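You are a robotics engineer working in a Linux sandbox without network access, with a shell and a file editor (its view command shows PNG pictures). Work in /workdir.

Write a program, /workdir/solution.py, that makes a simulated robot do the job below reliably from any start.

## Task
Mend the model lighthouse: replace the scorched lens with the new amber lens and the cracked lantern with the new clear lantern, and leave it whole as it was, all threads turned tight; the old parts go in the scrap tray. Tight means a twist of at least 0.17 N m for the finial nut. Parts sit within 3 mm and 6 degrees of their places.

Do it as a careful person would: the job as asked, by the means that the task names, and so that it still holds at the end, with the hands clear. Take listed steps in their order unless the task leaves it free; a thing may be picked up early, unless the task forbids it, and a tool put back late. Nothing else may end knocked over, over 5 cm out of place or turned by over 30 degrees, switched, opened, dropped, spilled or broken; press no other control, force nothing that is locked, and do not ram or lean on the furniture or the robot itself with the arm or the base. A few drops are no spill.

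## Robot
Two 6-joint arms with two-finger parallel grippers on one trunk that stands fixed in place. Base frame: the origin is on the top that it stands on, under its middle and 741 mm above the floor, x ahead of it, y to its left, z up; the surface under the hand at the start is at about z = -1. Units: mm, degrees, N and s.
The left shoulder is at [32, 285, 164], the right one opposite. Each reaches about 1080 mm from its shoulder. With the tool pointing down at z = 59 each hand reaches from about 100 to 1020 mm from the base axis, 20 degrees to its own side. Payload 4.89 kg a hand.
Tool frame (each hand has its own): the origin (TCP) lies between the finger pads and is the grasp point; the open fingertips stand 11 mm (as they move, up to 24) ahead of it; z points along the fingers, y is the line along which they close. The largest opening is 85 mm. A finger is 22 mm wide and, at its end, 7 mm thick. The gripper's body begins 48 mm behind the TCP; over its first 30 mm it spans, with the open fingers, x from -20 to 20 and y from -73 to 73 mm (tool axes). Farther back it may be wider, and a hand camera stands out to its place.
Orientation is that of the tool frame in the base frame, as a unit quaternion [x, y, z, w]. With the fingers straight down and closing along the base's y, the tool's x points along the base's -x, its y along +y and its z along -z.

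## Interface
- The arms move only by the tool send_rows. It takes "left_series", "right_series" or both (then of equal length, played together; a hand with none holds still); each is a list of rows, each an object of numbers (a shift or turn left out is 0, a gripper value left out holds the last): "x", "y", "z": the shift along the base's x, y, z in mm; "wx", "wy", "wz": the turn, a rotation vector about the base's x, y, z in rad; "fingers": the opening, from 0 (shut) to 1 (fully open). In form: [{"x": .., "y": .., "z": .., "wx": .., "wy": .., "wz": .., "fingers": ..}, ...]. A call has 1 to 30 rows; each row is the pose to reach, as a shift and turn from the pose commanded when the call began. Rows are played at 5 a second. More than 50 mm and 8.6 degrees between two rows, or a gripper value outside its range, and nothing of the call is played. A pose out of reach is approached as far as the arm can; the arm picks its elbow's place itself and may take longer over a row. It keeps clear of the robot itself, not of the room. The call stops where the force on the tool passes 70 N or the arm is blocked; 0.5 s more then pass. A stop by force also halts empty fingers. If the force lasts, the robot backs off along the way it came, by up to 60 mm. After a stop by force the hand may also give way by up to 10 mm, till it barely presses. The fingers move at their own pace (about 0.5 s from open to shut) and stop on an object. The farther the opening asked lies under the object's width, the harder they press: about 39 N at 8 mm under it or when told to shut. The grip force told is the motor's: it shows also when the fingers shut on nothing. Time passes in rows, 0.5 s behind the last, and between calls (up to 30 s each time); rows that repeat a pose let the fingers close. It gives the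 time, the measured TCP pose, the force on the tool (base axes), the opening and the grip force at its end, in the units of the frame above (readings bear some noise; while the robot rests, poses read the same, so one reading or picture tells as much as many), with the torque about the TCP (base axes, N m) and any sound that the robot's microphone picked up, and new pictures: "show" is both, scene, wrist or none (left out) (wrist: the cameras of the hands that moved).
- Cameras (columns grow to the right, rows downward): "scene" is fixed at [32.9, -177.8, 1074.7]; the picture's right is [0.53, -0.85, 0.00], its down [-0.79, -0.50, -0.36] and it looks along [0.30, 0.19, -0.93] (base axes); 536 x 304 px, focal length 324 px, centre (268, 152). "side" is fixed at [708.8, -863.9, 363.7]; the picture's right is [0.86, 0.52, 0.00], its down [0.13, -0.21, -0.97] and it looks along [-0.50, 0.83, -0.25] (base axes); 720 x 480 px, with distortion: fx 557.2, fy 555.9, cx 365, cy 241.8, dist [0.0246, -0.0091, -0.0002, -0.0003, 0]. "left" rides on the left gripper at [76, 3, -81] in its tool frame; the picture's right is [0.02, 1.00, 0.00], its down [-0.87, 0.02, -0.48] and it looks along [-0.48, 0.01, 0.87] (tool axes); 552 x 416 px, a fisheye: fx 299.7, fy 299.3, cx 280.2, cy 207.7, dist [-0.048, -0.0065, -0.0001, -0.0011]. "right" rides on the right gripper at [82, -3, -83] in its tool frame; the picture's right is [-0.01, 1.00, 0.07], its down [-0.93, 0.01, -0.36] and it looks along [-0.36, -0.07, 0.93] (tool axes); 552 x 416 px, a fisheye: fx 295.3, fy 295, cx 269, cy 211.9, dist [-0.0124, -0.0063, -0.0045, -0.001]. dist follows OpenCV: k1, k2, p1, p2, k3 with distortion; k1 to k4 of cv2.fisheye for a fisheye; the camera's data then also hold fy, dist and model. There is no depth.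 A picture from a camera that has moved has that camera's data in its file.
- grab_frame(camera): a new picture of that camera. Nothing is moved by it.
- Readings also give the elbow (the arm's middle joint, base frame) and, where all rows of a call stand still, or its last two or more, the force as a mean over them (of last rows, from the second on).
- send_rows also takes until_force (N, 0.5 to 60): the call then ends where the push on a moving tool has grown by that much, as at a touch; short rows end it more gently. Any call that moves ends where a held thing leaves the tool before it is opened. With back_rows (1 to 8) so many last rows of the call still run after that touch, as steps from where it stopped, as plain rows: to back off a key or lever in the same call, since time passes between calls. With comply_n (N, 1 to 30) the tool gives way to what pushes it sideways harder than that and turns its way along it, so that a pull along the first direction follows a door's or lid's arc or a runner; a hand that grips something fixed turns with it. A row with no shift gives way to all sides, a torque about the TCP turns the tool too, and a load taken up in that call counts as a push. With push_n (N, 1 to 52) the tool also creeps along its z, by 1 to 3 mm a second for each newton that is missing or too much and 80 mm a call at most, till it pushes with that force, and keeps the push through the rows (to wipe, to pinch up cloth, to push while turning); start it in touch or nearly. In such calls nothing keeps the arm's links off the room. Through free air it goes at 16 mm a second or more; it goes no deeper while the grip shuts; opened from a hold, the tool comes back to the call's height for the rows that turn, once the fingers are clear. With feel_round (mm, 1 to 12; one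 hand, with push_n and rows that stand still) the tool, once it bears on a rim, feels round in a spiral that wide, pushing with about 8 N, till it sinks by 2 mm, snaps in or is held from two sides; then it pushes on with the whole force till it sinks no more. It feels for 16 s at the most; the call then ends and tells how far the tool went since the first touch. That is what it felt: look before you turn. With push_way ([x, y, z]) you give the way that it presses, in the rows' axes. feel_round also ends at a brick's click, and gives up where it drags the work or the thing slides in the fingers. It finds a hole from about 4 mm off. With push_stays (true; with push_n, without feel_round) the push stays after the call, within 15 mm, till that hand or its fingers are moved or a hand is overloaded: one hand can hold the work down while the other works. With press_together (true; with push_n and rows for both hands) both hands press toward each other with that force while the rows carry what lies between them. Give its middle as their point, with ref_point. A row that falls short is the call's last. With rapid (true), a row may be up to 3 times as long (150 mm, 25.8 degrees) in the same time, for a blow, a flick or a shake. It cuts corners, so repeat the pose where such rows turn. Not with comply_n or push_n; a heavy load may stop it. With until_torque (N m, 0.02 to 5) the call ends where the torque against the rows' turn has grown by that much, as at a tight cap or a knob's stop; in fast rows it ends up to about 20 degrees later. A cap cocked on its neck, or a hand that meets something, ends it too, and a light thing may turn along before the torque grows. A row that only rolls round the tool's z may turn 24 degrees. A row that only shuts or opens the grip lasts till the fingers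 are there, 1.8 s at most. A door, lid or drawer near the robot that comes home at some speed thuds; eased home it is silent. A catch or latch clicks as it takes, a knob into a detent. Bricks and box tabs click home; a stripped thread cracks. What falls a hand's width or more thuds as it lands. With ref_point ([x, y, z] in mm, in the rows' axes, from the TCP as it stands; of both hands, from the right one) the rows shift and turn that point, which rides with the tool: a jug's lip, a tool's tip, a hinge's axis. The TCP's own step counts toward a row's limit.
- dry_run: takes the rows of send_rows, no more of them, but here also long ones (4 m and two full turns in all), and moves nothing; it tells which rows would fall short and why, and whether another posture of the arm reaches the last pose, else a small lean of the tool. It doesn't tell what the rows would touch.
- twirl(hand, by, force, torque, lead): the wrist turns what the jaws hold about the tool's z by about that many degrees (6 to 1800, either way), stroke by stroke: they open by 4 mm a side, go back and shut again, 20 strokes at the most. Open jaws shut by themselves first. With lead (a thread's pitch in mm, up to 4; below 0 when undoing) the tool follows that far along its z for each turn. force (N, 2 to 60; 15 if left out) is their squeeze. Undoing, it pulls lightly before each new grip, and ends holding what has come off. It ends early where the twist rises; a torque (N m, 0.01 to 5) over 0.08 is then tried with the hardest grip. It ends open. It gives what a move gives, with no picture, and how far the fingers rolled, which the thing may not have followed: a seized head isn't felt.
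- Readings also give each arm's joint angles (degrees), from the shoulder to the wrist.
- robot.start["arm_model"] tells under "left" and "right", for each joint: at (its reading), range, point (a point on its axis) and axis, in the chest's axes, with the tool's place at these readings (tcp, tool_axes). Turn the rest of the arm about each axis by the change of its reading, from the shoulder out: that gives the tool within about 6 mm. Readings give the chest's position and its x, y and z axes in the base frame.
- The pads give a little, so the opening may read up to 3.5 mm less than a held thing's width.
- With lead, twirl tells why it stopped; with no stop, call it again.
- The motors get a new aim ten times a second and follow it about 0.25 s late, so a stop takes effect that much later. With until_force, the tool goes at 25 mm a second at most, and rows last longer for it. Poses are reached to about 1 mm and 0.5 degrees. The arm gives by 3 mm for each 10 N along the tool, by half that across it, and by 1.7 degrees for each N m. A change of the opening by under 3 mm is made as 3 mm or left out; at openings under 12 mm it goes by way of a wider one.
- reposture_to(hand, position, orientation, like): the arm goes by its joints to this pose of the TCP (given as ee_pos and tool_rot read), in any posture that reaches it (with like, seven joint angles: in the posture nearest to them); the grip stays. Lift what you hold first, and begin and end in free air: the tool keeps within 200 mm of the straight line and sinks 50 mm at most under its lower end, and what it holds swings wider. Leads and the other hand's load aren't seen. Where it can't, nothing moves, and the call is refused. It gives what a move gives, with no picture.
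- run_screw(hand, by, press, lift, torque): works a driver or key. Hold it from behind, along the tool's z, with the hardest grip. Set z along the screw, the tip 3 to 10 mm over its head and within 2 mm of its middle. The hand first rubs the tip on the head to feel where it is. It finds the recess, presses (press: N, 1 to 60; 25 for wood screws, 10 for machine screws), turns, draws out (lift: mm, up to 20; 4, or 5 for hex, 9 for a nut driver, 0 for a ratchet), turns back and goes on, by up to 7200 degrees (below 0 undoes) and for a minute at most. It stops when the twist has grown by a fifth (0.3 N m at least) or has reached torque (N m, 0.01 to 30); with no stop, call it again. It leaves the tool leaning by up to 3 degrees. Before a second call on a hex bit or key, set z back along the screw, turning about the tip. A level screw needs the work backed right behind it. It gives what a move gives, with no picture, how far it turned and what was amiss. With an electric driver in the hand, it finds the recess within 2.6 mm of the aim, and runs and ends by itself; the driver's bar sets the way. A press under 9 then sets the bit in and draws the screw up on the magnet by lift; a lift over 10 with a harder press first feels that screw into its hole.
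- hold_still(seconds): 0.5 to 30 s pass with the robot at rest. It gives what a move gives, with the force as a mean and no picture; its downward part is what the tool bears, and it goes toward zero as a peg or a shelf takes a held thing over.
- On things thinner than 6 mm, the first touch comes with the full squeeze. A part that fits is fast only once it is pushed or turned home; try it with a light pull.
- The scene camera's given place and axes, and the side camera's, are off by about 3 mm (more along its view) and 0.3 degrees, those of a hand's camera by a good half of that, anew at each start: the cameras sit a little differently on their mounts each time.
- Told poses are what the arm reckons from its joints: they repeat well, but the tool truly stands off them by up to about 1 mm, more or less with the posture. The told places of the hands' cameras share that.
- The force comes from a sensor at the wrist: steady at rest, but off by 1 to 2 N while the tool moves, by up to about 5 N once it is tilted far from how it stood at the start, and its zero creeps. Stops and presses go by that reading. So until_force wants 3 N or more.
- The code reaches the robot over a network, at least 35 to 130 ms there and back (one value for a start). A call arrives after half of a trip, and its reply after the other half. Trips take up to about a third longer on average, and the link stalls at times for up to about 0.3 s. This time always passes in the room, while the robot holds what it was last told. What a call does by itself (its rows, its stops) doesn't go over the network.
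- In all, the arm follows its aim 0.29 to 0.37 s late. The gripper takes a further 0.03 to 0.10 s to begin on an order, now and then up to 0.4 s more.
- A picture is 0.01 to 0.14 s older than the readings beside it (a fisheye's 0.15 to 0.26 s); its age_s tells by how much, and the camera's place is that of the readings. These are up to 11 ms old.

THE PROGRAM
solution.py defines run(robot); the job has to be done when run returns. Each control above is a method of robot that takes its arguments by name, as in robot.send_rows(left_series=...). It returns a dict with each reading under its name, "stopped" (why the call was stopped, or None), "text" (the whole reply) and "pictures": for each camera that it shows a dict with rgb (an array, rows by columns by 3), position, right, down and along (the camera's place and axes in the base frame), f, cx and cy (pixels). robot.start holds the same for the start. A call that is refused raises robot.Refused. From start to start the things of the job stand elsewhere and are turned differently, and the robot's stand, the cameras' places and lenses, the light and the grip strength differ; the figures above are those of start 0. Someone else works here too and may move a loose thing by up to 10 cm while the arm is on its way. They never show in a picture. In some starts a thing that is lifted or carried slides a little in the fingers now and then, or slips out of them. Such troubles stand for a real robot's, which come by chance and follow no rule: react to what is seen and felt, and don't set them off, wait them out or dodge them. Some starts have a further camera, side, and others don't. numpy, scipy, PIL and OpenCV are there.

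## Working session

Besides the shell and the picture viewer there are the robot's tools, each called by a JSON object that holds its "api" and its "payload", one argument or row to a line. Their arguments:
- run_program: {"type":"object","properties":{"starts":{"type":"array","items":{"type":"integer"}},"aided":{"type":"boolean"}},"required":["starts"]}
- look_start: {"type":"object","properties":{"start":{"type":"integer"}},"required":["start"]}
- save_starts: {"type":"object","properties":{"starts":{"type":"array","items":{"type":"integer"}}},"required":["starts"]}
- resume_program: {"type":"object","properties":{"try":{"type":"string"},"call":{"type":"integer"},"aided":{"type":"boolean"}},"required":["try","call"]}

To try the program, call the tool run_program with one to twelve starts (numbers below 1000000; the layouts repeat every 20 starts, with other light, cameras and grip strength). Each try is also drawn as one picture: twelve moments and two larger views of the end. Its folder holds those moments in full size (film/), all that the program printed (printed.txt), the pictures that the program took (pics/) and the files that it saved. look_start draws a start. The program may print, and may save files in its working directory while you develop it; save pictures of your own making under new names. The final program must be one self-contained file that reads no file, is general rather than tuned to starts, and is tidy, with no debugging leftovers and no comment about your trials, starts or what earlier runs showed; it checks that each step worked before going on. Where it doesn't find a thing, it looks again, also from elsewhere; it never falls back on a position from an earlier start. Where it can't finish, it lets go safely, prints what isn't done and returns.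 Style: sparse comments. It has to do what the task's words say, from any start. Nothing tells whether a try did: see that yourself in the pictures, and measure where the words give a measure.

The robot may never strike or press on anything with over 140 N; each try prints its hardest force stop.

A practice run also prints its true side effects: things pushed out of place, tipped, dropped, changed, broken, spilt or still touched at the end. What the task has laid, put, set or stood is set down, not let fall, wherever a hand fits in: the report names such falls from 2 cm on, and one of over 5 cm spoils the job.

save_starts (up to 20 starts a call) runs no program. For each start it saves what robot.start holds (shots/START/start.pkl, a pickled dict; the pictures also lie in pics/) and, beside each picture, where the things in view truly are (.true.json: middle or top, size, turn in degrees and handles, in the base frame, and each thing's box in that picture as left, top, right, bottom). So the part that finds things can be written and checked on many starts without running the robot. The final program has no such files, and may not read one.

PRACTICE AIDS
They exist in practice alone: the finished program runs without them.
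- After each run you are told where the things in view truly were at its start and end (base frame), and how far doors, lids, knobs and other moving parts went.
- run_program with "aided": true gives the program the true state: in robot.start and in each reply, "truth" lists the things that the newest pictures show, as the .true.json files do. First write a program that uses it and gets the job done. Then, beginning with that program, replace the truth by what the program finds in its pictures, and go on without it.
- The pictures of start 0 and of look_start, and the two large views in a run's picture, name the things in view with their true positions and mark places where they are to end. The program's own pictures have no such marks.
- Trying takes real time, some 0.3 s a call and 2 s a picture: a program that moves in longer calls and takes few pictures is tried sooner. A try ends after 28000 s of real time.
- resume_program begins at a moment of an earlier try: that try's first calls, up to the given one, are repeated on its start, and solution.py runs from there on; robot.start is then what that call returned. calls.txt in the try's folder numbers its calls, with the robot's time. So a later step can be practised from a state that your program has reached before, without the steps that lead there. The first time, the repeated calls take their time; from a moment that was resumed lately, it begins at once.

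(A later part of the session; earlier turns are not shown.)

```bash
cd /workdir; cat > summ.py <<'E'
import pickle,json,glob,sys
import numpy as np
for i in range(int(sys.argv[1]),int(sys.argv[2])):
    s=pickle.load(open(f'shots/{i}/start.pkl','rb'))
    th={}
    for f in glob.glob(f'shots/{i}/pics/*.true.json'):
        for t in json.load(open(f))['things']:
            if 'centre' in t: th[t['name']]=t
    p=s['pictures']['scene']
    print('=====',i,list(s['pictures']),s['left_ee_pos'],s['left_tool_rot'],s['right_ee_pos'],s['right_tool_rot'],'scene',p['position'],p['along'],p['f'],p['rgb'].shape, s['arm_model']['left']['point'][0],s['chest position'])
    for n,t in sorted(th.items()):
        print('   ',n,t['centre'],t.get('size'),t.get('yaw'),t.get('tilt'),t.get('foot_top_z',t.get('top_z')))
E
python3 summ.py 0 20
```

```text
===== 0 ['scene', 'right', 'left', 'side'] [567.0, 177.6, 346.6] [0.0, 1.0, 0.0, 0.0] [494.4, -264.8, 338.9] [-0.001, 1.0, 0.0, 0.001] scene [  32.9 -177.8 1074.7] [ 0.3004  0.1894 -0.9348] 323.8 (304, 536, 3) [60.0, 420.0, 0.0] [-0.1, -0.1, 164.0]
    amber lens [208.0, 191.0, 15.0] [24.0, 23.0, 24.0] 10.0 0 [3.0, 27.0]
    book [433.0, 56.0, 99.0] [26.0, 136.0, 200.0] -73.0 0 [-1.0, 198.0]
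    clear lantern [226.0, 132.0, 21.0] [44.0, 43.0, 35.0] 160.0 0 [3.0, 38.0]
    cracked lantern [177.0, -48.0, 107.0] [44.0, 43.0, 35.0] -122.0 0 [90.0, 125.0]
    finial nut [177.0, -48.0, 156.0] [24.0, 24.0, 23.0] -122.0 0 [144.0, 167.0]
    lantern roof [177.0, -48.0, 135.0] [52.0, 52.0, 19.0] -122.0 0 [125.0, 144.0]
    lighthouse tower [178.0, -48.0, 77.0] [117.0, 98.0, 157.0] -122.0 0 [-1.0, 156.0]
    polishing cloth [361.0, -510.0, 17.0] None None None 48.0
    red t-shirt [338.0, 412.0, 40.0] None None None 136.0
    scrap tray [297.0, -332.0, 11.0] [190.0, 133.0, 24.0] -87.0 0 [-1.0, 23.0]
===== 1 ['scene', 'right', 'left', 'side'] [517.6, 217.4, 339.9] [0.0, 1.0, 0.0, 0.0] [525.8, -195.6, 325.0] [0.0, 1.0, 0.0, 0.0] scene [ 246.7  -17.2 1062.9] [ 0.1097 -0.0233 -0.9937] 338.0 (304, 536, 3) [60.0, 420.0, 0.0] [-0.2, 0.0, 164.0]
    amber lens [346.0, 240.0, 13.0] [25.0, 24.0, 26.0] 144.0 0 [0.0, 26.0]
    book [605.0, 92.0, 96.0] [26.0, 136.0, 200.0] -167.0 0 [-4.0, 196.0]
    clear lantern [335.0, 171.0, 19.0] [47.0, 46.0, 37.0] 170.0 0 [0.0, 37.0]
    cracked lantern [367.0, 7.0, 111.0] [47.0, 46.0, 37.0] -49.0 0 [92.0, 130.0]
    finial nut [367.0, 7.0, 163.0] [26.0, 26.0, 25.0] -49.0 0 [150.0, 175.0]
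    lantern roof [367.0, 7.0, 140.0] [55.0, 55.0, 21.0] -49.0 0 [130.0, 150.0]
    lighthouse tower [367.0, 8.0, 79.0] [124.0, 104.0, 166.0] -49.0 0 [-4.0, 162.0]
    pen pot [589.0, -92.0, 45.0] [80.0, 80.0, 98.0] 100.0 0 [-4.0, 94.0]
    polishing cloth [364.0, -462.0, 14.0] None None None 46.0
    red t-shirt [496.0, 451.0, 37.0] None None None 134.0
    scrap tray [328.0, -255.0, 8.0] [174.0, 145.0, 24.0] -103.0 0 [-4.0, 20.0]
    shirt basket [488.0, 455.0, 26.0] [272.0, 179.0, 59.0] 174.0 0 [-4.0, 56.0]
    spares tray [331.0, 214.0, 1.0] [175.0, 131.0, 11.0] -99.0 0 [-4.0, 7.0]
===== 2 ['scene', 'right', 'left', 'side'] [481.0, 354.2, 319.4] [0.0, 1.0, 0.0, 0.0] [465.3, -93.0, 408.9] [0.0, 1.0, 0.0, 0.0] scene [ 300.4  283.7 1029.5] [-0.0613 -0.199  -0.9781] 415.3 (304, 536, 3) [60.0, 420.0, 0.0] [0.1, 0.1, 164.0]
    amber lens [273.0, 340.0, 13.0] [25.0, 23.0, 25.0] 143.0 0 [0.0, 25.0]
    clear lantern [323.0, 234.0, 19.0] [46.0, 45.0, 37.0] -146.0 0 [0.0, 37.0]
    cracked lantern [340.0, 42.0, 109.0] [46.0, 45.0, 37.0] -66.0 0 [90.0, 127.0]
    finial nut [340.0, 42.0, 159.0] [25.0, 25.0, 24.0] -66.0 0 [147.0, 171.0]
    lantern roof [340.0, 42.0, 137.0] [54.0, 54.0, 20.0] -66.0 0 [127.0, 147.0]
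    lighthouse tower [341.0, 43.0, 78.0] [121.0, 101.0, 163.0] -66.0 0 [-4.0, 159.0]
    red t-shirt [421.0, 542.0, 37.0] None None None 133.0
    scrap tray [350.0, -143.0, 9.0] [188.0, 130.0, 26.0] -83.0 0 [-4.0, 22.0]
    shirt basket [412.0, 545.0, 25.0] [262.0, 187.0, 58.0] -178.0 0 [-4.0, 54.0]
    spares tray [301.0, 291.0, 2.0] [191.0, 131.0, 12.0] -84.0 0 [-4.0, 8.0]
    water jug [560.0, 74.0, 101.0] [175.0, 119.0, 210.0] 85.0 0 [-4.0, 206.0]
===== 3 ['scene', 'right', 'left', 'side'] [558.4, 57.4, 340.7] [0.001, 1.0, 0.001, 0.0] [494.2, -341.2, 374.0] [0.0, 1.0, 0.0, 0.0] scene [ 510.1   64.5 1060.2] [-0.4216 -0.137  -0.8964] 417.6 (304, 536, 3) [60.0, 420.0, 0.0] [0.1, -0.1, 164.1]
    amber lens [195.0, 238.0, 13.0] [25.0, 23.0, 25.0] -17.0 0 [0.0, 25.0]
    clear lantern [220.0, 128.0, 18.0] [46.0, 45.0, 37.0] -27.0 0 [0.0, 37.0]
    cracked lantern [176.0, -85.0, 109.0] [46.0, 45.0, 37.0] -128.0 0 [90.0, 127.0]
    finial nut [176.0, -85.0, 159.0] [25.0, 25.0, 24.0] -128.0 0 [147.0, 171.0]
    lantern roof [176.0, -85.0, 137.0] [54.0, 54.0, 20.0] -128.0 0 [127.0, 147.0]
    lighthouse tower [177.0, -85.0, 78.0] [121.0, 101.0, 163.0] -128.0 0 [-4.0, 159.0]
    pen pot [482.0, -456.0, 45.0] [80.0, 80.0, 98.0] 121.0 0 [-4.0, 94.0]
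    polishing cloth [295.0, -484.0, 14.0] None None None 46.0
    water jug [468.0, -110.0, 101.0] [175.0, 119.0, 210.0] -166.0 0 [-4.0, 206.0]
===== 4 ['scene', 'right', 'left', 'side'] [555.4, 78.4, 371.9] [0.0, 1.0, 0.0, 0.0] [494.0, -457.2, 331.6] [0.0, 1.0, 0.0, 0.0] scene [ 296.9 -328.  1046.7] [ 0.0741  0.2268 -0.9711] 318.7 (304, 536, 3) [60.0, 420.0, 0.0] [0.1, -0.2, 164.1]
    amber lens [280.0, 131.0, 14.0] [25.0, 24.0, 26.0] 128.0 0 [2.0, 27.0]
    clear lantern [272.0, 54.0, 20.0] [48.0, 46.0, 38.0] 24.0 0 [2.0, 39.0]
    cracked lantern [330.0, -139.0, 114.0] [48.0, 46.0, 38.0] -81.0 0 [95.0, 132.0]
    finial nut [330.0, -139.0, 166.0] [26.0, 26.0, 25.0] -81.0 0 [153.0, 178.0]
    lantern roof [330.0, -139.0, 143.0] [55.0, 55.0, 21.0] -81.0 0 [132.0, 153.0]
    lighthouse tower [330.0, -138.0, 82.0] [125.0, 104.0, 168.0] -81.0 0 [-2.0, 165.0]
    polishing cloth [330.0, -568.0, 16.0] None None None 47.0
    scrap tray [235.0, -377.0, 10.0] [171.0, 144.0, 24.0] -88.0 0 [-2.0, 21.0]
    small spray bottle [552.0, -33.0, 110.0] [99.0, 52.0, 225.0] -141.0 0 [-2.0, 223.0]
===== 5 ['scene', 'right', 'left', 'side'] [554.3, 321.4, 396.7] [0.001, 1.0, 0.0, 0.0] [515.9, -220.5, 414.6] [0.0, 1.0, 0.0, 0.0] scene [ -16.9   12.  1029.7] [ 0.4239  0.0386 -0.9049] 371.3 (304, 536, 3) [60.0, 420.0, 0.0] [0.2, 0.2, 163.9]
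    amber lens [354.0, 281.0, 8.0] [25.0, 24.0, 26.0] 106.0 0 [-5.0, 21.0]
    clear lantern [382.0, 171.0, 14.0] [48.0, 46.0, 38.0] -127.0 0 [-5.0, 33.0]
    cracked lantern [344.0, -16.0, 107.0] [48.0, 46.0, 38.0] -93.0 0 [88.0, 126.0]
    finial nut [344.0, -16.0, 159.0] [26.0, 26.0, 25.0] -93.0 0 [147.0, 172.0]
    lantern roof [344.0, -16.0, 137.0] [56.0, 56.0, 21.0] -93.0 0 [126.0, 147.0]
    lighthouse tower [345.0, -16.0, 75.0] [125.0, 104.0, 168.0] -93.0 0 [-9.0, 159.0]
    red t-shirt [474.0, 482.0, 32.0] None None None 129.0
    scrap tray [400.0, -222.0, 4.0] [177.0, 138.0, 25.0] -96.0 0 [-9.0, 16.0]
    shirt basket [465.0, 486.0, 20.0] [297.0, 187.0, 58.0] -178.0 0 [-9.0, 50.0]
    small spray bottle [567.0, 278.0, 104.0] [99.0, 52.0, 225.0] -21.0 0 [-9.0, 216.0]
===== 6 ['scene', 'right', 'left', 'side'] [574.4, 510.8, 327.4] [0.0, 1.0, 0.0, 0.001] [555.6, -77.9, 330.9] [0.0, 1.0, 0.0, 0.0] scene [ 280.3  209.1 1146.6] [ 0.0785 -0.1161 -0.9901] 383.1 (304, 536, 3) [60.0, 420.0, 0.0] [-0.1, 0.0, 163.9]
    amber lens [225.0, 301.0, 8.0] [25.0, 24.0, 25.0] -34.0 0 [-5.0, 20.0]
    cleaner bottle [477.0, -159.0, 116.0] [100.0, 62.0, 252.0] 57.0 0 [-9.0, 242.0]
    clear lantern [223.0, 220.0, 13.0] [47.0, 46.0, 37.0] 148.0 0 [-5.0, 32.0]
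    cracked lantern [237.0, 50.0, 105.0] [47.0, 46.0, 37.0] -70.0 0 [86.0, 123.0]
    finial nut [237.0, 50.0, 156.0] [25.0, 25.0, 24.0] -70.0 0 [144.0, 168.0]
    lantern roof [237.0, 50.0, 134.0] [55.0, 55.0, 21.0] -70.0 0 [123.0, 144.0]
    lighthouse tower [237.0, 50.0, 73.0] [123.0, 103.0, 165.0] -70.0 0 [-9.0, 156.0]
    red t-shirt [362.0, 488.0, 32.0] None None None 128.0
    shirt basket [353.0, 492.0, 21.0] [288.0, 189.0, 61.0] -176.0 0 [-9.0, 52.0]
    small spray bottle [517.0, 161.0, 103.0] [99.0, 52.0, 225.0] 85.0 0 [-9.0, 215.0]
===== 7 ['scene', 'right', 'left', 'side'] [635.4, 469.9, 334.7] [0.002, 1.0, 0.0, 0.001] [462.8, -105.8, 377.0] [0.0, 1.0, 0.0, 0.0] scene [ 815.1 -120.8 1418.5] [-0.2881  0.2174 -0.9326] 417.6 (304, 536, 3) [60.0, 420.0, 0.0] [0.1, -0.0, 164.0]
    amber lens [280.0, 329.0, 14.0] [25.0, 24.0, 25.0] -142.0 0 [1.0, 26.0]
    book [593.0, 126.0, 97.0] [26.0, 136.0, 200.0] -166.0 0 [-3.0, 197.0]
    clear lantern [295.0, 271.0, 20.0] [46.0, 45.0, 37.0] -136.0 0 [1.0, 38.0]
    cracked lantern [306.0, 53.0, 111.0] [46.0, 45.0, 37.0] -133.0 0 [92.0, 129.0]
    finial nut [306.0, 53.0, 161.0] [25.0, 25.0, 24.0] -133.0 0 [149.0, 173.0]
    lantern roof [306.0, 53.0, 139.0] [54.0, 54.0, 20.0] -133.0 0 [129.0, 149.0]
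    lighthouse tower [307.0, 53.0, 79.0] [122.0, 102.0, 164.0] -133.0 0 [-3.0, 161.0]
    red t-shirt [408.0, 517.0, 39.0] None None None 135.0
    scrap tray [360.0, -200.0, 10.0] [189.0, 146.0, 25.0] -79.0 0 [-3.0, 23.0]
    shirt basket [399.0, 520.0, 26.0] [279.0, 183.0, 58.0] -174.0 0 [-3.0, 56.0]
===== 8 ['scene', 'right', 'left', 'side'] [555.9, 74.5, 343.6] [0.0, 1.0, 0.0, 0.0] [491.9, -362.4, 423.1] [-0.001, 1.0, 0.0, 0.0] scene [  92.2   92.7 1015.1] [ 0.2751 -0.239  -0.9312] 272.5 (304, 536, 3) [60.0, 420.0, 0.0] [-0.0, 0.1, 164.0]
    amber lens [334.0, 157.0, 14.0] [25.0, 23.0, 25.0] -75.0 0 [1.0, 26.0]
    book [575.0, 85.0, 97.0] [26.0, 136.0, 200.0] 67.0 0 [-2.0, 197.0]
    clear lantern [324.0, 65.0, 20.0] [46.0, 45.0, 37.0] -139.0 0 [1.0, 38.0]
    cracked lantern [395.0, -151.0, 110.0] [46.0, 45.0, 37.0] -107.0 0 [92.0, 128.0]
    finial nut [395.0, -151.0, 161.0] [25.0, 25.0, 24.0] -107.0 0 [149.0, 173.0]
    lantern roof [395.0, -151.0, 138.0] [54.0, 54.0, 20.0] -107.0 0 [128.0, 149.0]
    lighthouse tower [396.0, -151.0, 79.0] [121.0, 101.0, 163.0] -107.0 0 [-2.0, 160.0]
    red t-shirt [465.0, 349.0, 39.0] None None None 135.0
    scrap tray [342.0, -363.0, 10.0] [183.0, 147.0, 25.0] -117.0 0 [-2.0, 23.0]
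    shirt basket [456.0, 353.0, 26.0] [285.0, 189.0, 57.0] 180.0 0 [-2.0, 54.0]
    spares tray [333.0, 127.0, 3.0] [192.0, 148.0, 10.0] -93.0 0 [-2.0, 8.0]
    washing-up liquid [619.0, -156.0, 110.0] [78.0, 50.0, 225.0] -65.0 0 [-2.0, 223.0]
===== 9 ['scene', 'right', 'left', 'side'] [522.1, 205.6, 332.6] [-0.001, 1.0, 0.0, 0.0] [508.1, -236.9, 426.5] [0.0, 1.0, 0.0, 0.001] scene [  -4.8   15.  1066.9] [ 0.2982 -0.0092 -0.9545] 304.6 (304, 536, 3) [60.0, 420.0, 0.0] [0.1, -0.0, 164.0]
    amber lens [206.0, 320.0, 8.0] [25.0, 24.0, 26.0] -134.0 0 [-5.0, 21.0]
    clear lantern [188.0, 242.0, 14.0] [48.0, 46.0, 38.0] -74.0 0 [-5.0, 33.0]
    cracked lantern [273.0, -38.0, 107.0] [48.0, 46.0, 38.0] -79.0 0 [88.0, 126.0]
    finial nut [273.0, -38.0, 159.0] [26.0, 26.0, 25.0] -79.0 0 [147.0, 172.0]
    lantern roof [273.0, -38.0, 137.0] [56.0, 56.0, 21.0] -79.0 0 [126.0, 147.0]
    lighthouse tower [274.0, -37.0, 75.0] [125.0, 105.0, 168.0] -79.0 0 [-9.0, 159.0]
    red t-shirt [371.0, 475.0, 33.0] None None None 129.0
    small spray bottle [461.0, 212.0, 104.0] [99.0, 52.0, 225.0] -4.0 0 [-9.0, 216.0]
===== 10 ['scene', 'right', 'left', 'side'] [512.1, 229.0, 389.1] [0.001, 1.0, 0.0, 0.0] [521.6, -206.6, 325.3] [0.0, 1.0, 0.001, -0.001] scene [ 354.4  241.3 1039.3] [-0.1701 -0.2465 -0.9541] 348.4 (304, 536, 3) [60.0, 420.0, 0.0] [0.1, -0.1, 164.0]
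    amber lens [325.0, 257.0, 8.0] [25.0, 24.0, 25.0] -58.0 0 [-5.0, 21.0]
    clear lantern [334.0, 196.0, 14.0] [46.0, 45.0, 37.0] 165.0 0 [-5.0, 32.0]
    cracked lantern [156.0, -49.0, 104.0] [46.0, 45.0, 37.0] -65.0 0 [86.0, 123.0]
    finial nut [156.0, -49.0, 155.0] [25.0, 25.0, 24.0] -65.0 0 [143.0, 167.0]
    lantern roof [156.0, -49.0, 133.0] [54.0, 54.0, 20.0] -65.0 0 [123.0, 143.0]
    lighthouse tower [156.0, -49.0, 73.0] [122.0, 102.0, 164.0] -65.0 0 [-9.0, 155.0]
    pen pot [387.0, -13.0, 40.0] [80.0, 80.0, 98.0] -96.0 0 [-9.0, 89.0]
    polishing cloth [402.0, -453.0, 9.0] None None None 41.0
    red t-shirt [485.0, 465.0, 32.0] None None None 128.0
    scrap tray [307.0, -243.0, 3.0] [181.0, 143.0, 24.0] -81.0 0 [-9.0, 15.0]
    spares tray [345.0, 225.0, -3.0] [172.0, 143.0, 12.0] -91.0 0 [-9.0, 3.0]
===== 11 ['scene', 'right', 'left', 'side'] [623.4, 231.6, 329.0] [-0.001, 1.0, -0.002, 0.002] [447.2, -160.3, 425.7] [0.0, 1.0, 0.001, 0.001] scene [ 250.4  -16.2 1078.2] [ 0.0985  0.1097 -0.9891] 307.9 (304, 536, 3) [60.0, 420.0, 0.0] [-0.0, 0.1, 164.0]
    amber lens [269.0, 210.0, 15.0] [24.0, 23.0, 25.0] 151.0 0 [3.0, 27.0]
    book [581.0, -317.0, 98.0] [26.0, 136.0, 200.0] 87.0 0 [-1.0, 198.0]
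    clear lantern [276.0, 160.0, 21.0] [46.0, 45.0, 36.0] 31.0 0 [3.0, 39.0]
    cracked lantern [300.0, 1.0, 110.0] [46.0, 45.0, 36.0] -74.0 0 [92.0, 128.0]
    finial nut [300.0, 1.0, 160.0] [25.0, 25.0, 24.0] -74.0 0 [149.0, 172.0]
    lantern roof [300.0, 1.0, 139.0] [53.0, 53.0, 20.0] -74.0 0 [128.0, 149.0]
    lighthouse tower [301.0, 1.0, 79.0] [120.0, 101.0, 162.0] -74.0 0 [-1.0, 160.0]
    red t-shirt [370.0, 421.0, 40.0] None None None 136.0
    water jug [533.0, 132.0, 104.0] [175.0, 119.0, 210.0] -117.0 0 [-1.0, 209.0]
===== 12 ['scene', 'right', 'left', 'side'] [490.7, 272.6, 405.3] [0.0, 1.0, 0.002, 0.0] [518.8, -213.0, 335.7] [0.0, 1.0, 0.0, 0.0] scene [  81.     7.4 1095.8] [ 0.2067  0.0606 -0.9765] 302.1 (304, 536, 3) [60.0, 420.0, 0.0] [0.0, 0.2, 164.0]
    amber lens [291.0, 262.0, 15.0] [25.0, 23.0, 25.0] 9.0 0 [2.0, 27.0]
    clear lantern [253.0, 175.0, 20.0] [46.0, 45.0, 36.0] -160.0 0 [2.0, 39.0]
    cracked lantern [214.0, 10.0, 110.0] [46.0, 45.0, 36.0] -97.0 0 [92.0, 128.0]
    finial nut [214.0, 10.0, 160.0] [25.0, 25.0, 24.0] -97.0 0 [148.0, 172.0]
    lantern roof [214.0, 10.0, 138.0] [54.0, 54.0, 20.0] -97.0 0 [128.0, 148.0]
    lighthouse tower [215.0, 10.0, 79.0] [121.0, 101.0, 162.0] -97.0 0 [-2.0, 160.0]
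    polishing cloth [472.0, -476.0, 16.0] None None None 47.0
    red t-shirt [408.0, 444.0, 39.0] None None None 135.0
    scrap tray [334.0, -259.0, 10.0] [178.0, 136.0, 23.0] -74.0 0 [-2.0, 21.0]
    shirt basket [398.0, 447.0, 27.0] [272.0, 192.0, 59.0] -174.0 0 [-2.0, 57.0]
    small spray bottle [538.0, 202.0, 110.0] [99.0, 52.0, 225.0] 21.0 0 [-2.0, 223.0]
===== 13 ['scene', 'right', 'left', 'side'] [497.7, 260.0, 378.4] [0.0, 1.0, 0.001, 0.001] [521.4, -207.3, 376.8] [0.0, 1.0, 0.0, 0.0] scene [ 210.3  -31.8 1081.1] [ 0.1006  0.0166 -0.9948] 346.4 (304, 536, 3) [60.0, 420.0, 0.0] [-0.0, -0.1, 164.0]
    amber lens [324.0, 235.0, 14.0] [24.0, 23.0, 24.0] -47.0 0 [2.0, 26.0]
    clear lantern [310.0, 144.0, 20.0] [45.0, 44.0, 35.0] 4.0 0 [2.0, 38.0]
    cracked lantern [315.0, 18.0, 107.0] [45.0, 44.0, 35.0] -122.0 0 [90.0, 125.0]
    finial nut [315.0, 18.0, 156.0] [24.0, 24.0, 23.0] -122.0 0 [145.0, 168.0]
    lantern roof [315.0, 18.0, 135.0] [52.0, 52.0, 20.0] -122.0 0 [125.0, 145.0]
    lighthouse tower [315.0, 18.0, 77.0] [118.0, 98.0, 158.0] -122.0 0 [-2.0, 156.0]
    red t-shirt [424.0, 450.0, 40.0] None None None 136.0
    scrap tray [332.0, -275.0, 11.0] [175.0, 137.0, 26.0] -117.0 0 [-2.0, 25.0]
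    shirt basket [415.0, 453.0, 27.0] [262.0, 172.0, 58.0] -178.0 0 [-2.0, 56.0]
    spares tray [308.0, 202.0, 4.0] [193.0, 132.0, 11.0] -88.0 0 [-2.0, 9.0]
    water jug [537.0, 220.0, 103.0] [175.0, 119.0, 210.0] -6.0 0 [-2.0, 208.0]
===== 14 ['scene', 'right', 'left', 'side'] [440.0, 424.2, 306.8] [0.0, 1.0, 0.0, 0.0] [558.6, -50.6, 358.4] [0.0, 1.0, 0.0, 0.0] scene [ 13.4  70.  993.1] [ 0.3596  0.0688 -0.9306] 383.5 (304, 536, 3) [60.0, 420.0, 0.0] [-0.2, 0.1, 163.9]
    amber lens [281.0, 314.0, 6.0] [24.0, 22.0, 24.0] -127.0 0 [-6.0, 18.0]
    book [547.0, 263.0, 113.0] [26.0, 167.0, 245.0] -57.0 0 [-10.0, 235.0]
    clear lantern [285.0, 237.0, 12.0] [44.0, 43.0, 35.0] 105.0 0 [-6.0, 29.0]
    cracked lantern [338.0, 91.0, 98.0] [44.0, 43.0, 35.0] -80.0 0 [81.0, 116.0]
    finial nut [338.0, 91.0, 147.0] [24.0, 24.0, 23.0] -80.0 0 [135.0, 158.0]
    lantern roof [338.0, 91.0, 125.0] [52.0, 52.0, 19.0] -80.0 0 [116.0, 135.0]
    lighthouse tower [339.0, 92.0, 68.0] [117.0, 97.0, 156.0] -80.0 0 [-10.0, 146.0]
    red t-shirt [382.0, 519.0, 31.0] None None None 127.0
    shirt basket [373.0, 522.0, 19.0] [264.0, 176.0, 58.0] -175.0 0 [-10.0, 48.0]
    spares tray [290.0, 270.0, -4.0] [166.0, 138.0, 11.0] -98.0 0 [-10.0, 1.0]
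    washing-up liquid [586.0, -159.0, 103.0] [78.0, 50.0, 225.0] -12.0 0 [-10.0, 215.0]
===== 15 ['scene', 'right', 'left', 'side'] [616.4, 458.3, 326.2] [0.0, 1.0, 0.0, 0.0] [552.5, -98.3, 329.1] [0.0, 1.0, 0.001, 0.0] scene [ 541.5  366.8 1101.6] [-0.2676 -0.3675 -0.8907] 417.6 (304, 536, 3) [60.0, 420.0, 0.0] [-0.1, -0.1, 164.0]
    amber lens [303.0, 280.0, 13.0] [25.0, 23.0, 25.0] 21.0 0 [0.0, 26.0]
    cleaner bottle [650.0, -67.0, 122.0] [100.0, 62.0, 252.0] 147.0 0 [-4.0, 248.0]
    clear lantern [338.0, 180.0, 19.0] [46.0, 45.0, 37.0] 147.0 0 [0.0, 37.0]
    cracked lantern [187.0, 41.0, 109.0] [46.0, 45.0, 37.0] -68.0 0 [91.0, 127.0]
    finial nut [187.0, 41.0, 160.0] [25.0, 25.0, 24.0] -68.0 0 [148.0, 172.0]
    lantern roof [187.0, 41.0, 138.0] [54.0, 54.0, 20.0] -68.0 0 [127.0, 148.0]
    lighthouse tower [187.0, 42.0, 78.0] [122.0, 102.0, 163.0] -68.0 0 [-4.0, 159.0]
    red t-shirt [430.0, 495.0, 37.0] None None None 133.0
    scrap tray [429.0, -172.0, 9.0] [181.0, 134.0, 25.0] -84.0 0 [-4.0, 21.0]
    shirt basket [420.0, 498.0, 25.0] [285.0, 187.0, 57.0] -174.0 0 [-4.0, 53.0]
===== 16 ['scene', 'right', 'left', 'side'] [536.7, 275.1, 370.7] [0.0, 1.0, 0.0, -0.001] [510.9, -230.9, 405.3] [0.001, 1.0, 0.0, -0.001] scene [  18.2 -172.2 1026.9] [ 0.3469  0.2527 -0.9032] 319.9 (304, 536, 3) [60.0, 420.0, 0.0] [0.2, 0.2, 164.0]
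    amber lens [330.0, 251.0, 8.0] [25.0, 23.0, 25.0] 169.0 0 [-4.0, 21.0]
    book [534.0, 118.0, 92.0] [26.0, 136.0, 200.0] -143.0 0 [-8.0, 191.0]
    clear lantern [309.0, 189.0, 14.0] [46.0, 45.0, 37.0] 180.0 0 [-4.0, 32.0]
    cracked lantern [343.0, -37.0, 104.0] [46.0, 45.0, 37.0] -86.0 0 [86.0, 123.0]
    finial nut [343.0, -37.0, 155.0] [25.0, 25.0, 24.0] -86.0 0 [143.0, 167.0]
    lantern roof [343.0, -37.0, 133.0] [54.0, 54.0, 20.0] -86.0 0 [123.0, 143.0]
    lighthouse tower [344.0, -37.0, 73.0] [121.0, 101.0, 163.0] -86.0 0 [-8.0, 155.0]
    red t-shirt [469.0, 437.0, 33.0] None None None 129.0
    shirt basket [461.0, 442.0, 21.0] [259.0, 168.0, 58.0] 174.0 0 [-8.0, 50.0]
    spares tray [311.0, 208.0, -3.0] [175.0, 142.0, 11.0] -98.0 0 [-8.0, 3.0]
===== 17 ['scene', 'right', 'left', 'side'] [526.7, 194.8, 386.5] [0.001, 1.0, 0.0, 0.001] [513.9, -225.0, 361.7] [0.001, 1.0, 0.0, -0.001] scene [ 224.2  -86.3 1049.6] [ 0.1899  0.1161 -0.9749] 363.0 (304, 536, 3) [60.0, 420.0, 0.0] [-0.0, -0.1, 164.1]
    amber lens [283.0, 243.0, 10.0] [25.0, 24.0, 26.0] -117.0 0 [-3.0, 23.0]
    clear lantern [291.0, 150.0, 16.0] [47.0, 46.0, 37.0] 7.0 0 [-3.0, 35.0]
    cracked lantern [363.0, -20.0, 108.0] [47.0, 46.0, 37.0] -120.0 0 [90.0, 127.0]
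    finial nut [363.0, -20.0, 160.0] [26.0, 26.0, 25.0] -120.0 0 [148.0, 172.0]
    lantern roof [363.0, -20.0, 137.0] [55.0, 55.0, 21.0] -120.0 0 [127.0, 148.0]
    lighthouse tower [364.0, -20.0, 76.0] [124.0, 104.0, 166.0] -120.0 0 [-7.0, 160.0]
    polishing cloth [391.0, -466.0, 11.0] None None None 43.0
    scrap tray [296.0, -253.0, 6.0] [175.0, 131.0, 26.0] -103.0 0 [-7.0, 19.0]
===== 18 ['scene', 'right', 'left', 'side'] [538.0, 336.9, 398.8] [0.0, 1.0, 0.0, 0.002] [612.7, -228.5, 322.0] [0.0, 1.0, 0.001, 0.0] scene [ 172.9  113.4 1086. ] [ 0.2413 -0.0126 -0.9704] 284.6 (304, 536, 3) [60.0, 420.0, 0.0] [-0.0, -0.0, 164.0]
    amber lens [370.0, 257.0, 11.0] [25.0, 23.0, 25.0] 56.0 0 [-1.0, 24.0]
    cleaner bottle [588.0, -470.0, 120.0] [100.0, 62.0, 252.0] 161.0 0 [-6.0, 246.0]
    clear lantern [339.0, 162.0, 17.0] [46.0, 45.0, 37.0] -98.0 0 [-1.0, 35.0]
    cracked lantern [302.0, 31.0, 107.0] [46.0, 45.0, 37.0] -62.0 0 [89.0, 125.0]
    finial nut [302.0, 31.0, 158.0] [25.0, 25.0, 24.0] -62.0 0 [146.0, 170.0]
    lantern roof [302.0, 31.0, 136.0] [54.0, 54.0, 20.0] -62.0 0 [125.0, 146.0]
    lighthouse tower [303.0, 31.0, 76.0] [122.0, 102.0, 163.0] -62.0 0 [-6.0, 157.0]
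    red t-shirt [473.0, 460.0, 36.0] None None None 132.0
    scrap tray [389.0, -234.0, 6.0] [174.0, 142.0, 24.0] -59.0 0 [-6.0, 18.0]
    shirt basket [464.0, 465.0, 27.0] [286.0, 179.0, 65.0] 176.0 0 [-6.0, 59.0]
    thick bleach bottle [597.0, 159.0, 127.0] [88.0, 70.0, 266.0] 16.0 0 [-6.0, 261.0]
===== 19 ['scene', 'right', 'left', 'side'] [542.4, 142.6, 343.9] [0.0, 1.0, 0.0, 0.0] [645.2, -434.5, 325.1] [-0.001, 1.0, 0.0, -0.001] scene [ 427.  -202.8 1099. ] [-0.0486  0.2269 -0.9727] 268.0 (304, 536, 3) [60.0, 420.0, 0.0] [-0.1, -0.0, 163.9]
    amber lens [308.0, 182.0, 16.0] [24.0, 23.0, 25.0] -47.0 0 [3.0, 28.0]
    cleaner bottle [628.0, -101.0, 125.0] [100.0, 62.0, 252.0] -63.0 0 [-1.0, 251.0]
    clear lantern [313.0, 112.0, 22.0] [46.0, 44.0, 36.0] -86.0 0 [3.0, 40.0]
    cracked lantern [334.0, -73.0, 110.0] [46.0, 44.0, 36.0] -122.0 0 [92.0, 128.0]
    finial nut [334.0, -73.0, 160.0] [25.0, 25.0, 24.0] -122.0 0 [148.0, 172.0]
    lantern roof [334.0, -73.0, 138.0] [53.0, 53.0, 20.0] -122.0 0 [128.0, 148.0]
    lighthouse tower [335.0, -73.0, 80.0] [120.0, 100.0, 161.0] -122.0 0 [-1.0, 160.0]
    polishing cloth [482.0, -525.0, 17.0] None None None 49.0
    red t-shirt [419.0, 395.0, 41.0] None None None 137.0
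    scrap tray [390.0, -309.0, 12.0] [186.0, 131.0, 25.0] -58.0 0 [-1.0, 24.0]
    shirt basket [410.0, 398.0, 32.0] [299.0, 183.0, 65.0] -174.0 0 [-1.0, 64.0]
    small spray bottle [535.0, 179.0, 112.0] [99.0, 52.0, 225.0] 135.0 0 [-1.0, 224.0]
    spares tray [319.0, 164.0, 5.0] [179.0, 149.0, 12.0] -93.0 0 [-1.0, 11.0]
    washing-up liquid [694.0, -437.0, 112.0] [78.0, 50.0, 225.0] -140.0 0 [-1.0, 224.0]
```

```bash
cd /workdir; mkdir -p v; python3 -c "
import pickle,cv2,numpy as np
for k in range(2):
  ims=[]
  for i in range(k*12,min(20,k*12+12)):
    s=pickle.load(open(f'shots/{i}/start.pkl','rb'))
    im=s['pictures']['scene']['rgb'][:,:,::-1].copy()
    cv2.putText(im,str(i),(5,20),0,0.7,(0,0,255),2)
    ims.append(im)
  while len(ims)%3: ims.append(ims[0]*0)
  cv2.imwrite(f'v/scenes{k}.png',np.vstack([np.hstack(ims[j:j+3]) for j in range(0,len(ims),3)]))
"
```

```text
(no output)
```

View /workdir/v/scenes0.png

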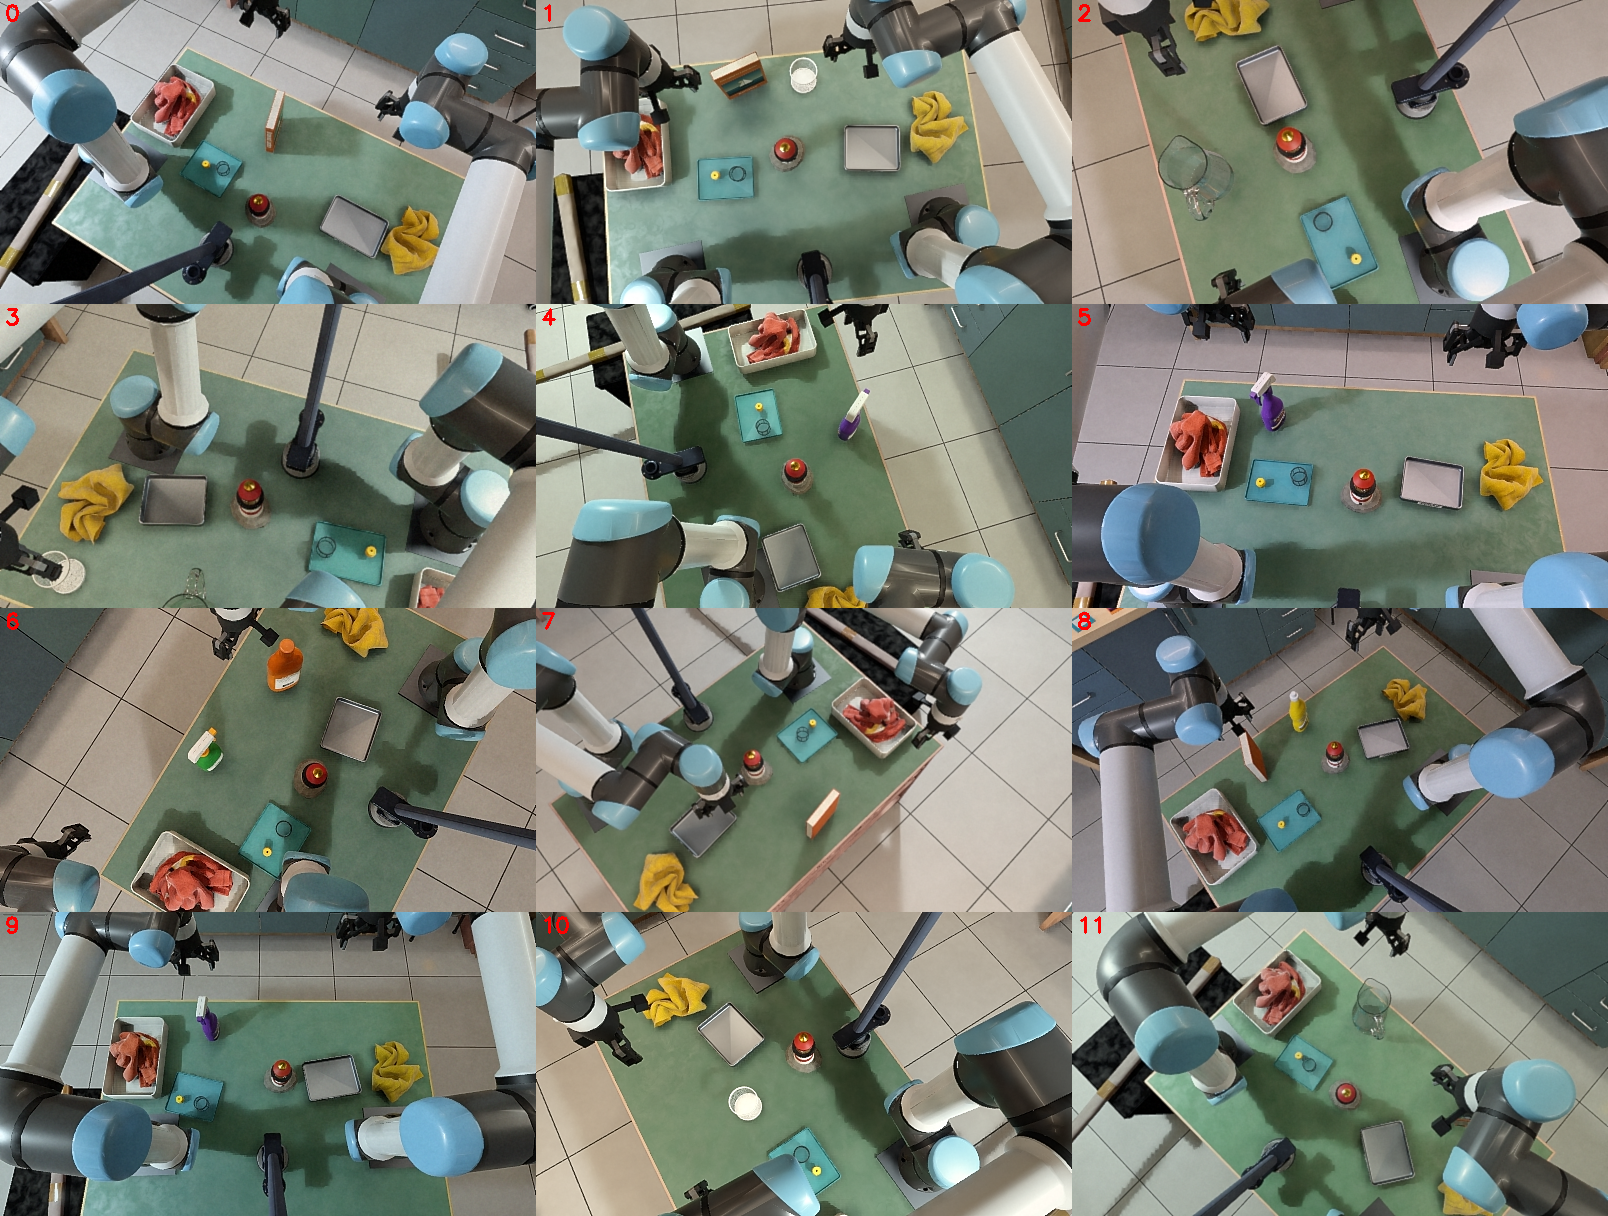

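View /workdir/v/scenes1.png

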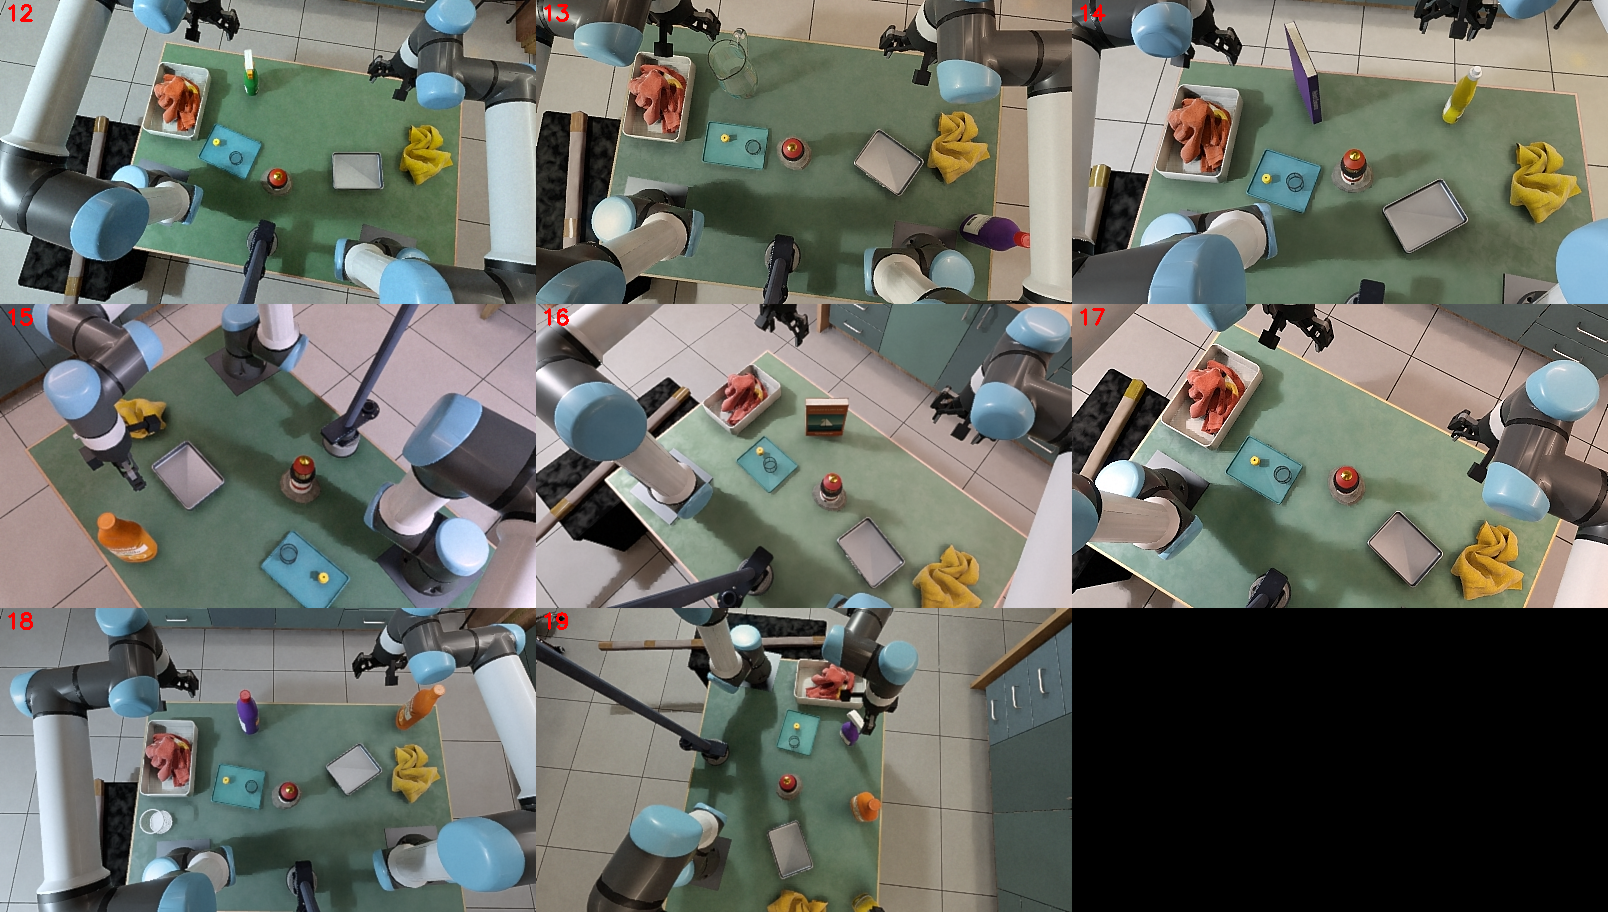

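```bash
cd /workdir; python3 -c "
import pickle,cv2,numpy as np,json
ims=[];cr=[]
for i in range(20):
    s=pickle.load(open(f'shots/{i}/start.pkl','rb'))
    p=s['pictures']['side']
    im=p['rgb'][:,:,::-1].copy()
    print(i,p['position'],p['along'],p['f'],im.shape)
    th={t['name']:t for t in json.load(open(f'shots/{i}/pics/000_side.true.json'))['things']}
    if 'lighthouse tower' in th and 'box' in th['lighthouse tower']:
        b=th['lighthouse tower']['box']; cx=(b[0]+b[2])//2; cy=b[1]+10
        c=cv2.getRectSubPix(im,(100,150),(cx,cy)); cr.append(cv2.resize(c,None,fx=3.2,fy=3.2,interpolation=cv2.INTER_CUBIC))
    cv2.putText(im,str(i),(5,20),0,0.7,(0,0,255),2)
    ims.append(cv2.resize(im,(540,360)))
cv2.imwrite('v/sides.png',np.vstack([np.hstack(ims[j:j+3]) for j in range(0,12,3)]))
cv2.imwrite('v/crops.png',np.vstack([np.hstack(cr[j:j+5]) for j in range(0,10,5)]))
"
```

```text
0 [ 708.8 -863.9  363.7] [-0.5004  0.8295 -0.2481] 557.2 (480, 720, 3)
1 [ 166.2 -843.5  447.5] [ 0.2001  0.916  -0.3476] 530.2 (480, 720, 3)
2 [ 857.3 -544.6  365.1] [-0.6089  0.7498 -0.2589] 508.6 (480, 720, 3)
3 [1373.9 1020.6  763.6] [-0.6582 -0.6693 -0.3446] 657.1 (480, 720, 3)
4 [288.7 664.7 388.9] [ 0.0018 -0.9625 -0.2714] 526.8 (480, 720, 3)
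5 [ 837.3 1066.   566. ] [-0.4221 -0.8488 -0.3182] 663.7 (480, 720, 3)
6 [1074.   501.2  575. ] [-0.8524 -0.3838 -0.3551] 670.3 (480, 720, 3)
7 [554.6 971.9 434.6] [-0.2678 -0.9271 -0.2622] 657.1 (480, 720, 3)
8 [ 38.7 648.3 376.3] [ 0.4201 -0.8723 -0.2502] 571.4 (480, 720, 3)
9 [1322.9  411.9  593.3] [-0.8816 -0.3565 -0.3093] 670.3 (480, 720, 3)
10 [1349.5  235.1  613.8] [-0.9109 -0.2357 -0.3387] 637.8 (480, 720, 3)
11 [ 775.1 -787.   378.1] [-0.5571  0.7923 -0.2489] 567.3 (480, 720, 3)
12 [  818.9 -1495.    747.1] [-0.3707  0.8558 -0.3608] 657.1 (480, 720, 3)
13 [ 940.8 -619.9  366.4] [-0.6787  0.6871 -0.2593] 535.3 (480, 720, 3)
14 [ 100.3 -673.4  463. ] [ 0.2991  0.8763 -0.3777] 527.3 (480, 720, 3)
15 [1015.4  693.6  367.8] [-0.6911 -0.6875 -0.2232] 670.3 (480, 720, 3)
16 [  265.3 -1192.8   540.7] [-0.0173  0.9453 -0.3257] 657.1 (480, 720, 3)
17 [  211.2 -1179.1   553.6] [ 0.0857  0.9389 -0.3334] 663.7 (480, 720, 3)
18 [ 543.7 -828.2  458.2] [-0.3185  0.8646 -0.3886] 470.4 (480, 720, 3)
19 [416.  738.8 356.5] [-0.2582 -0.9416 -0.2164] 568.3 (480, 720, 3)
```

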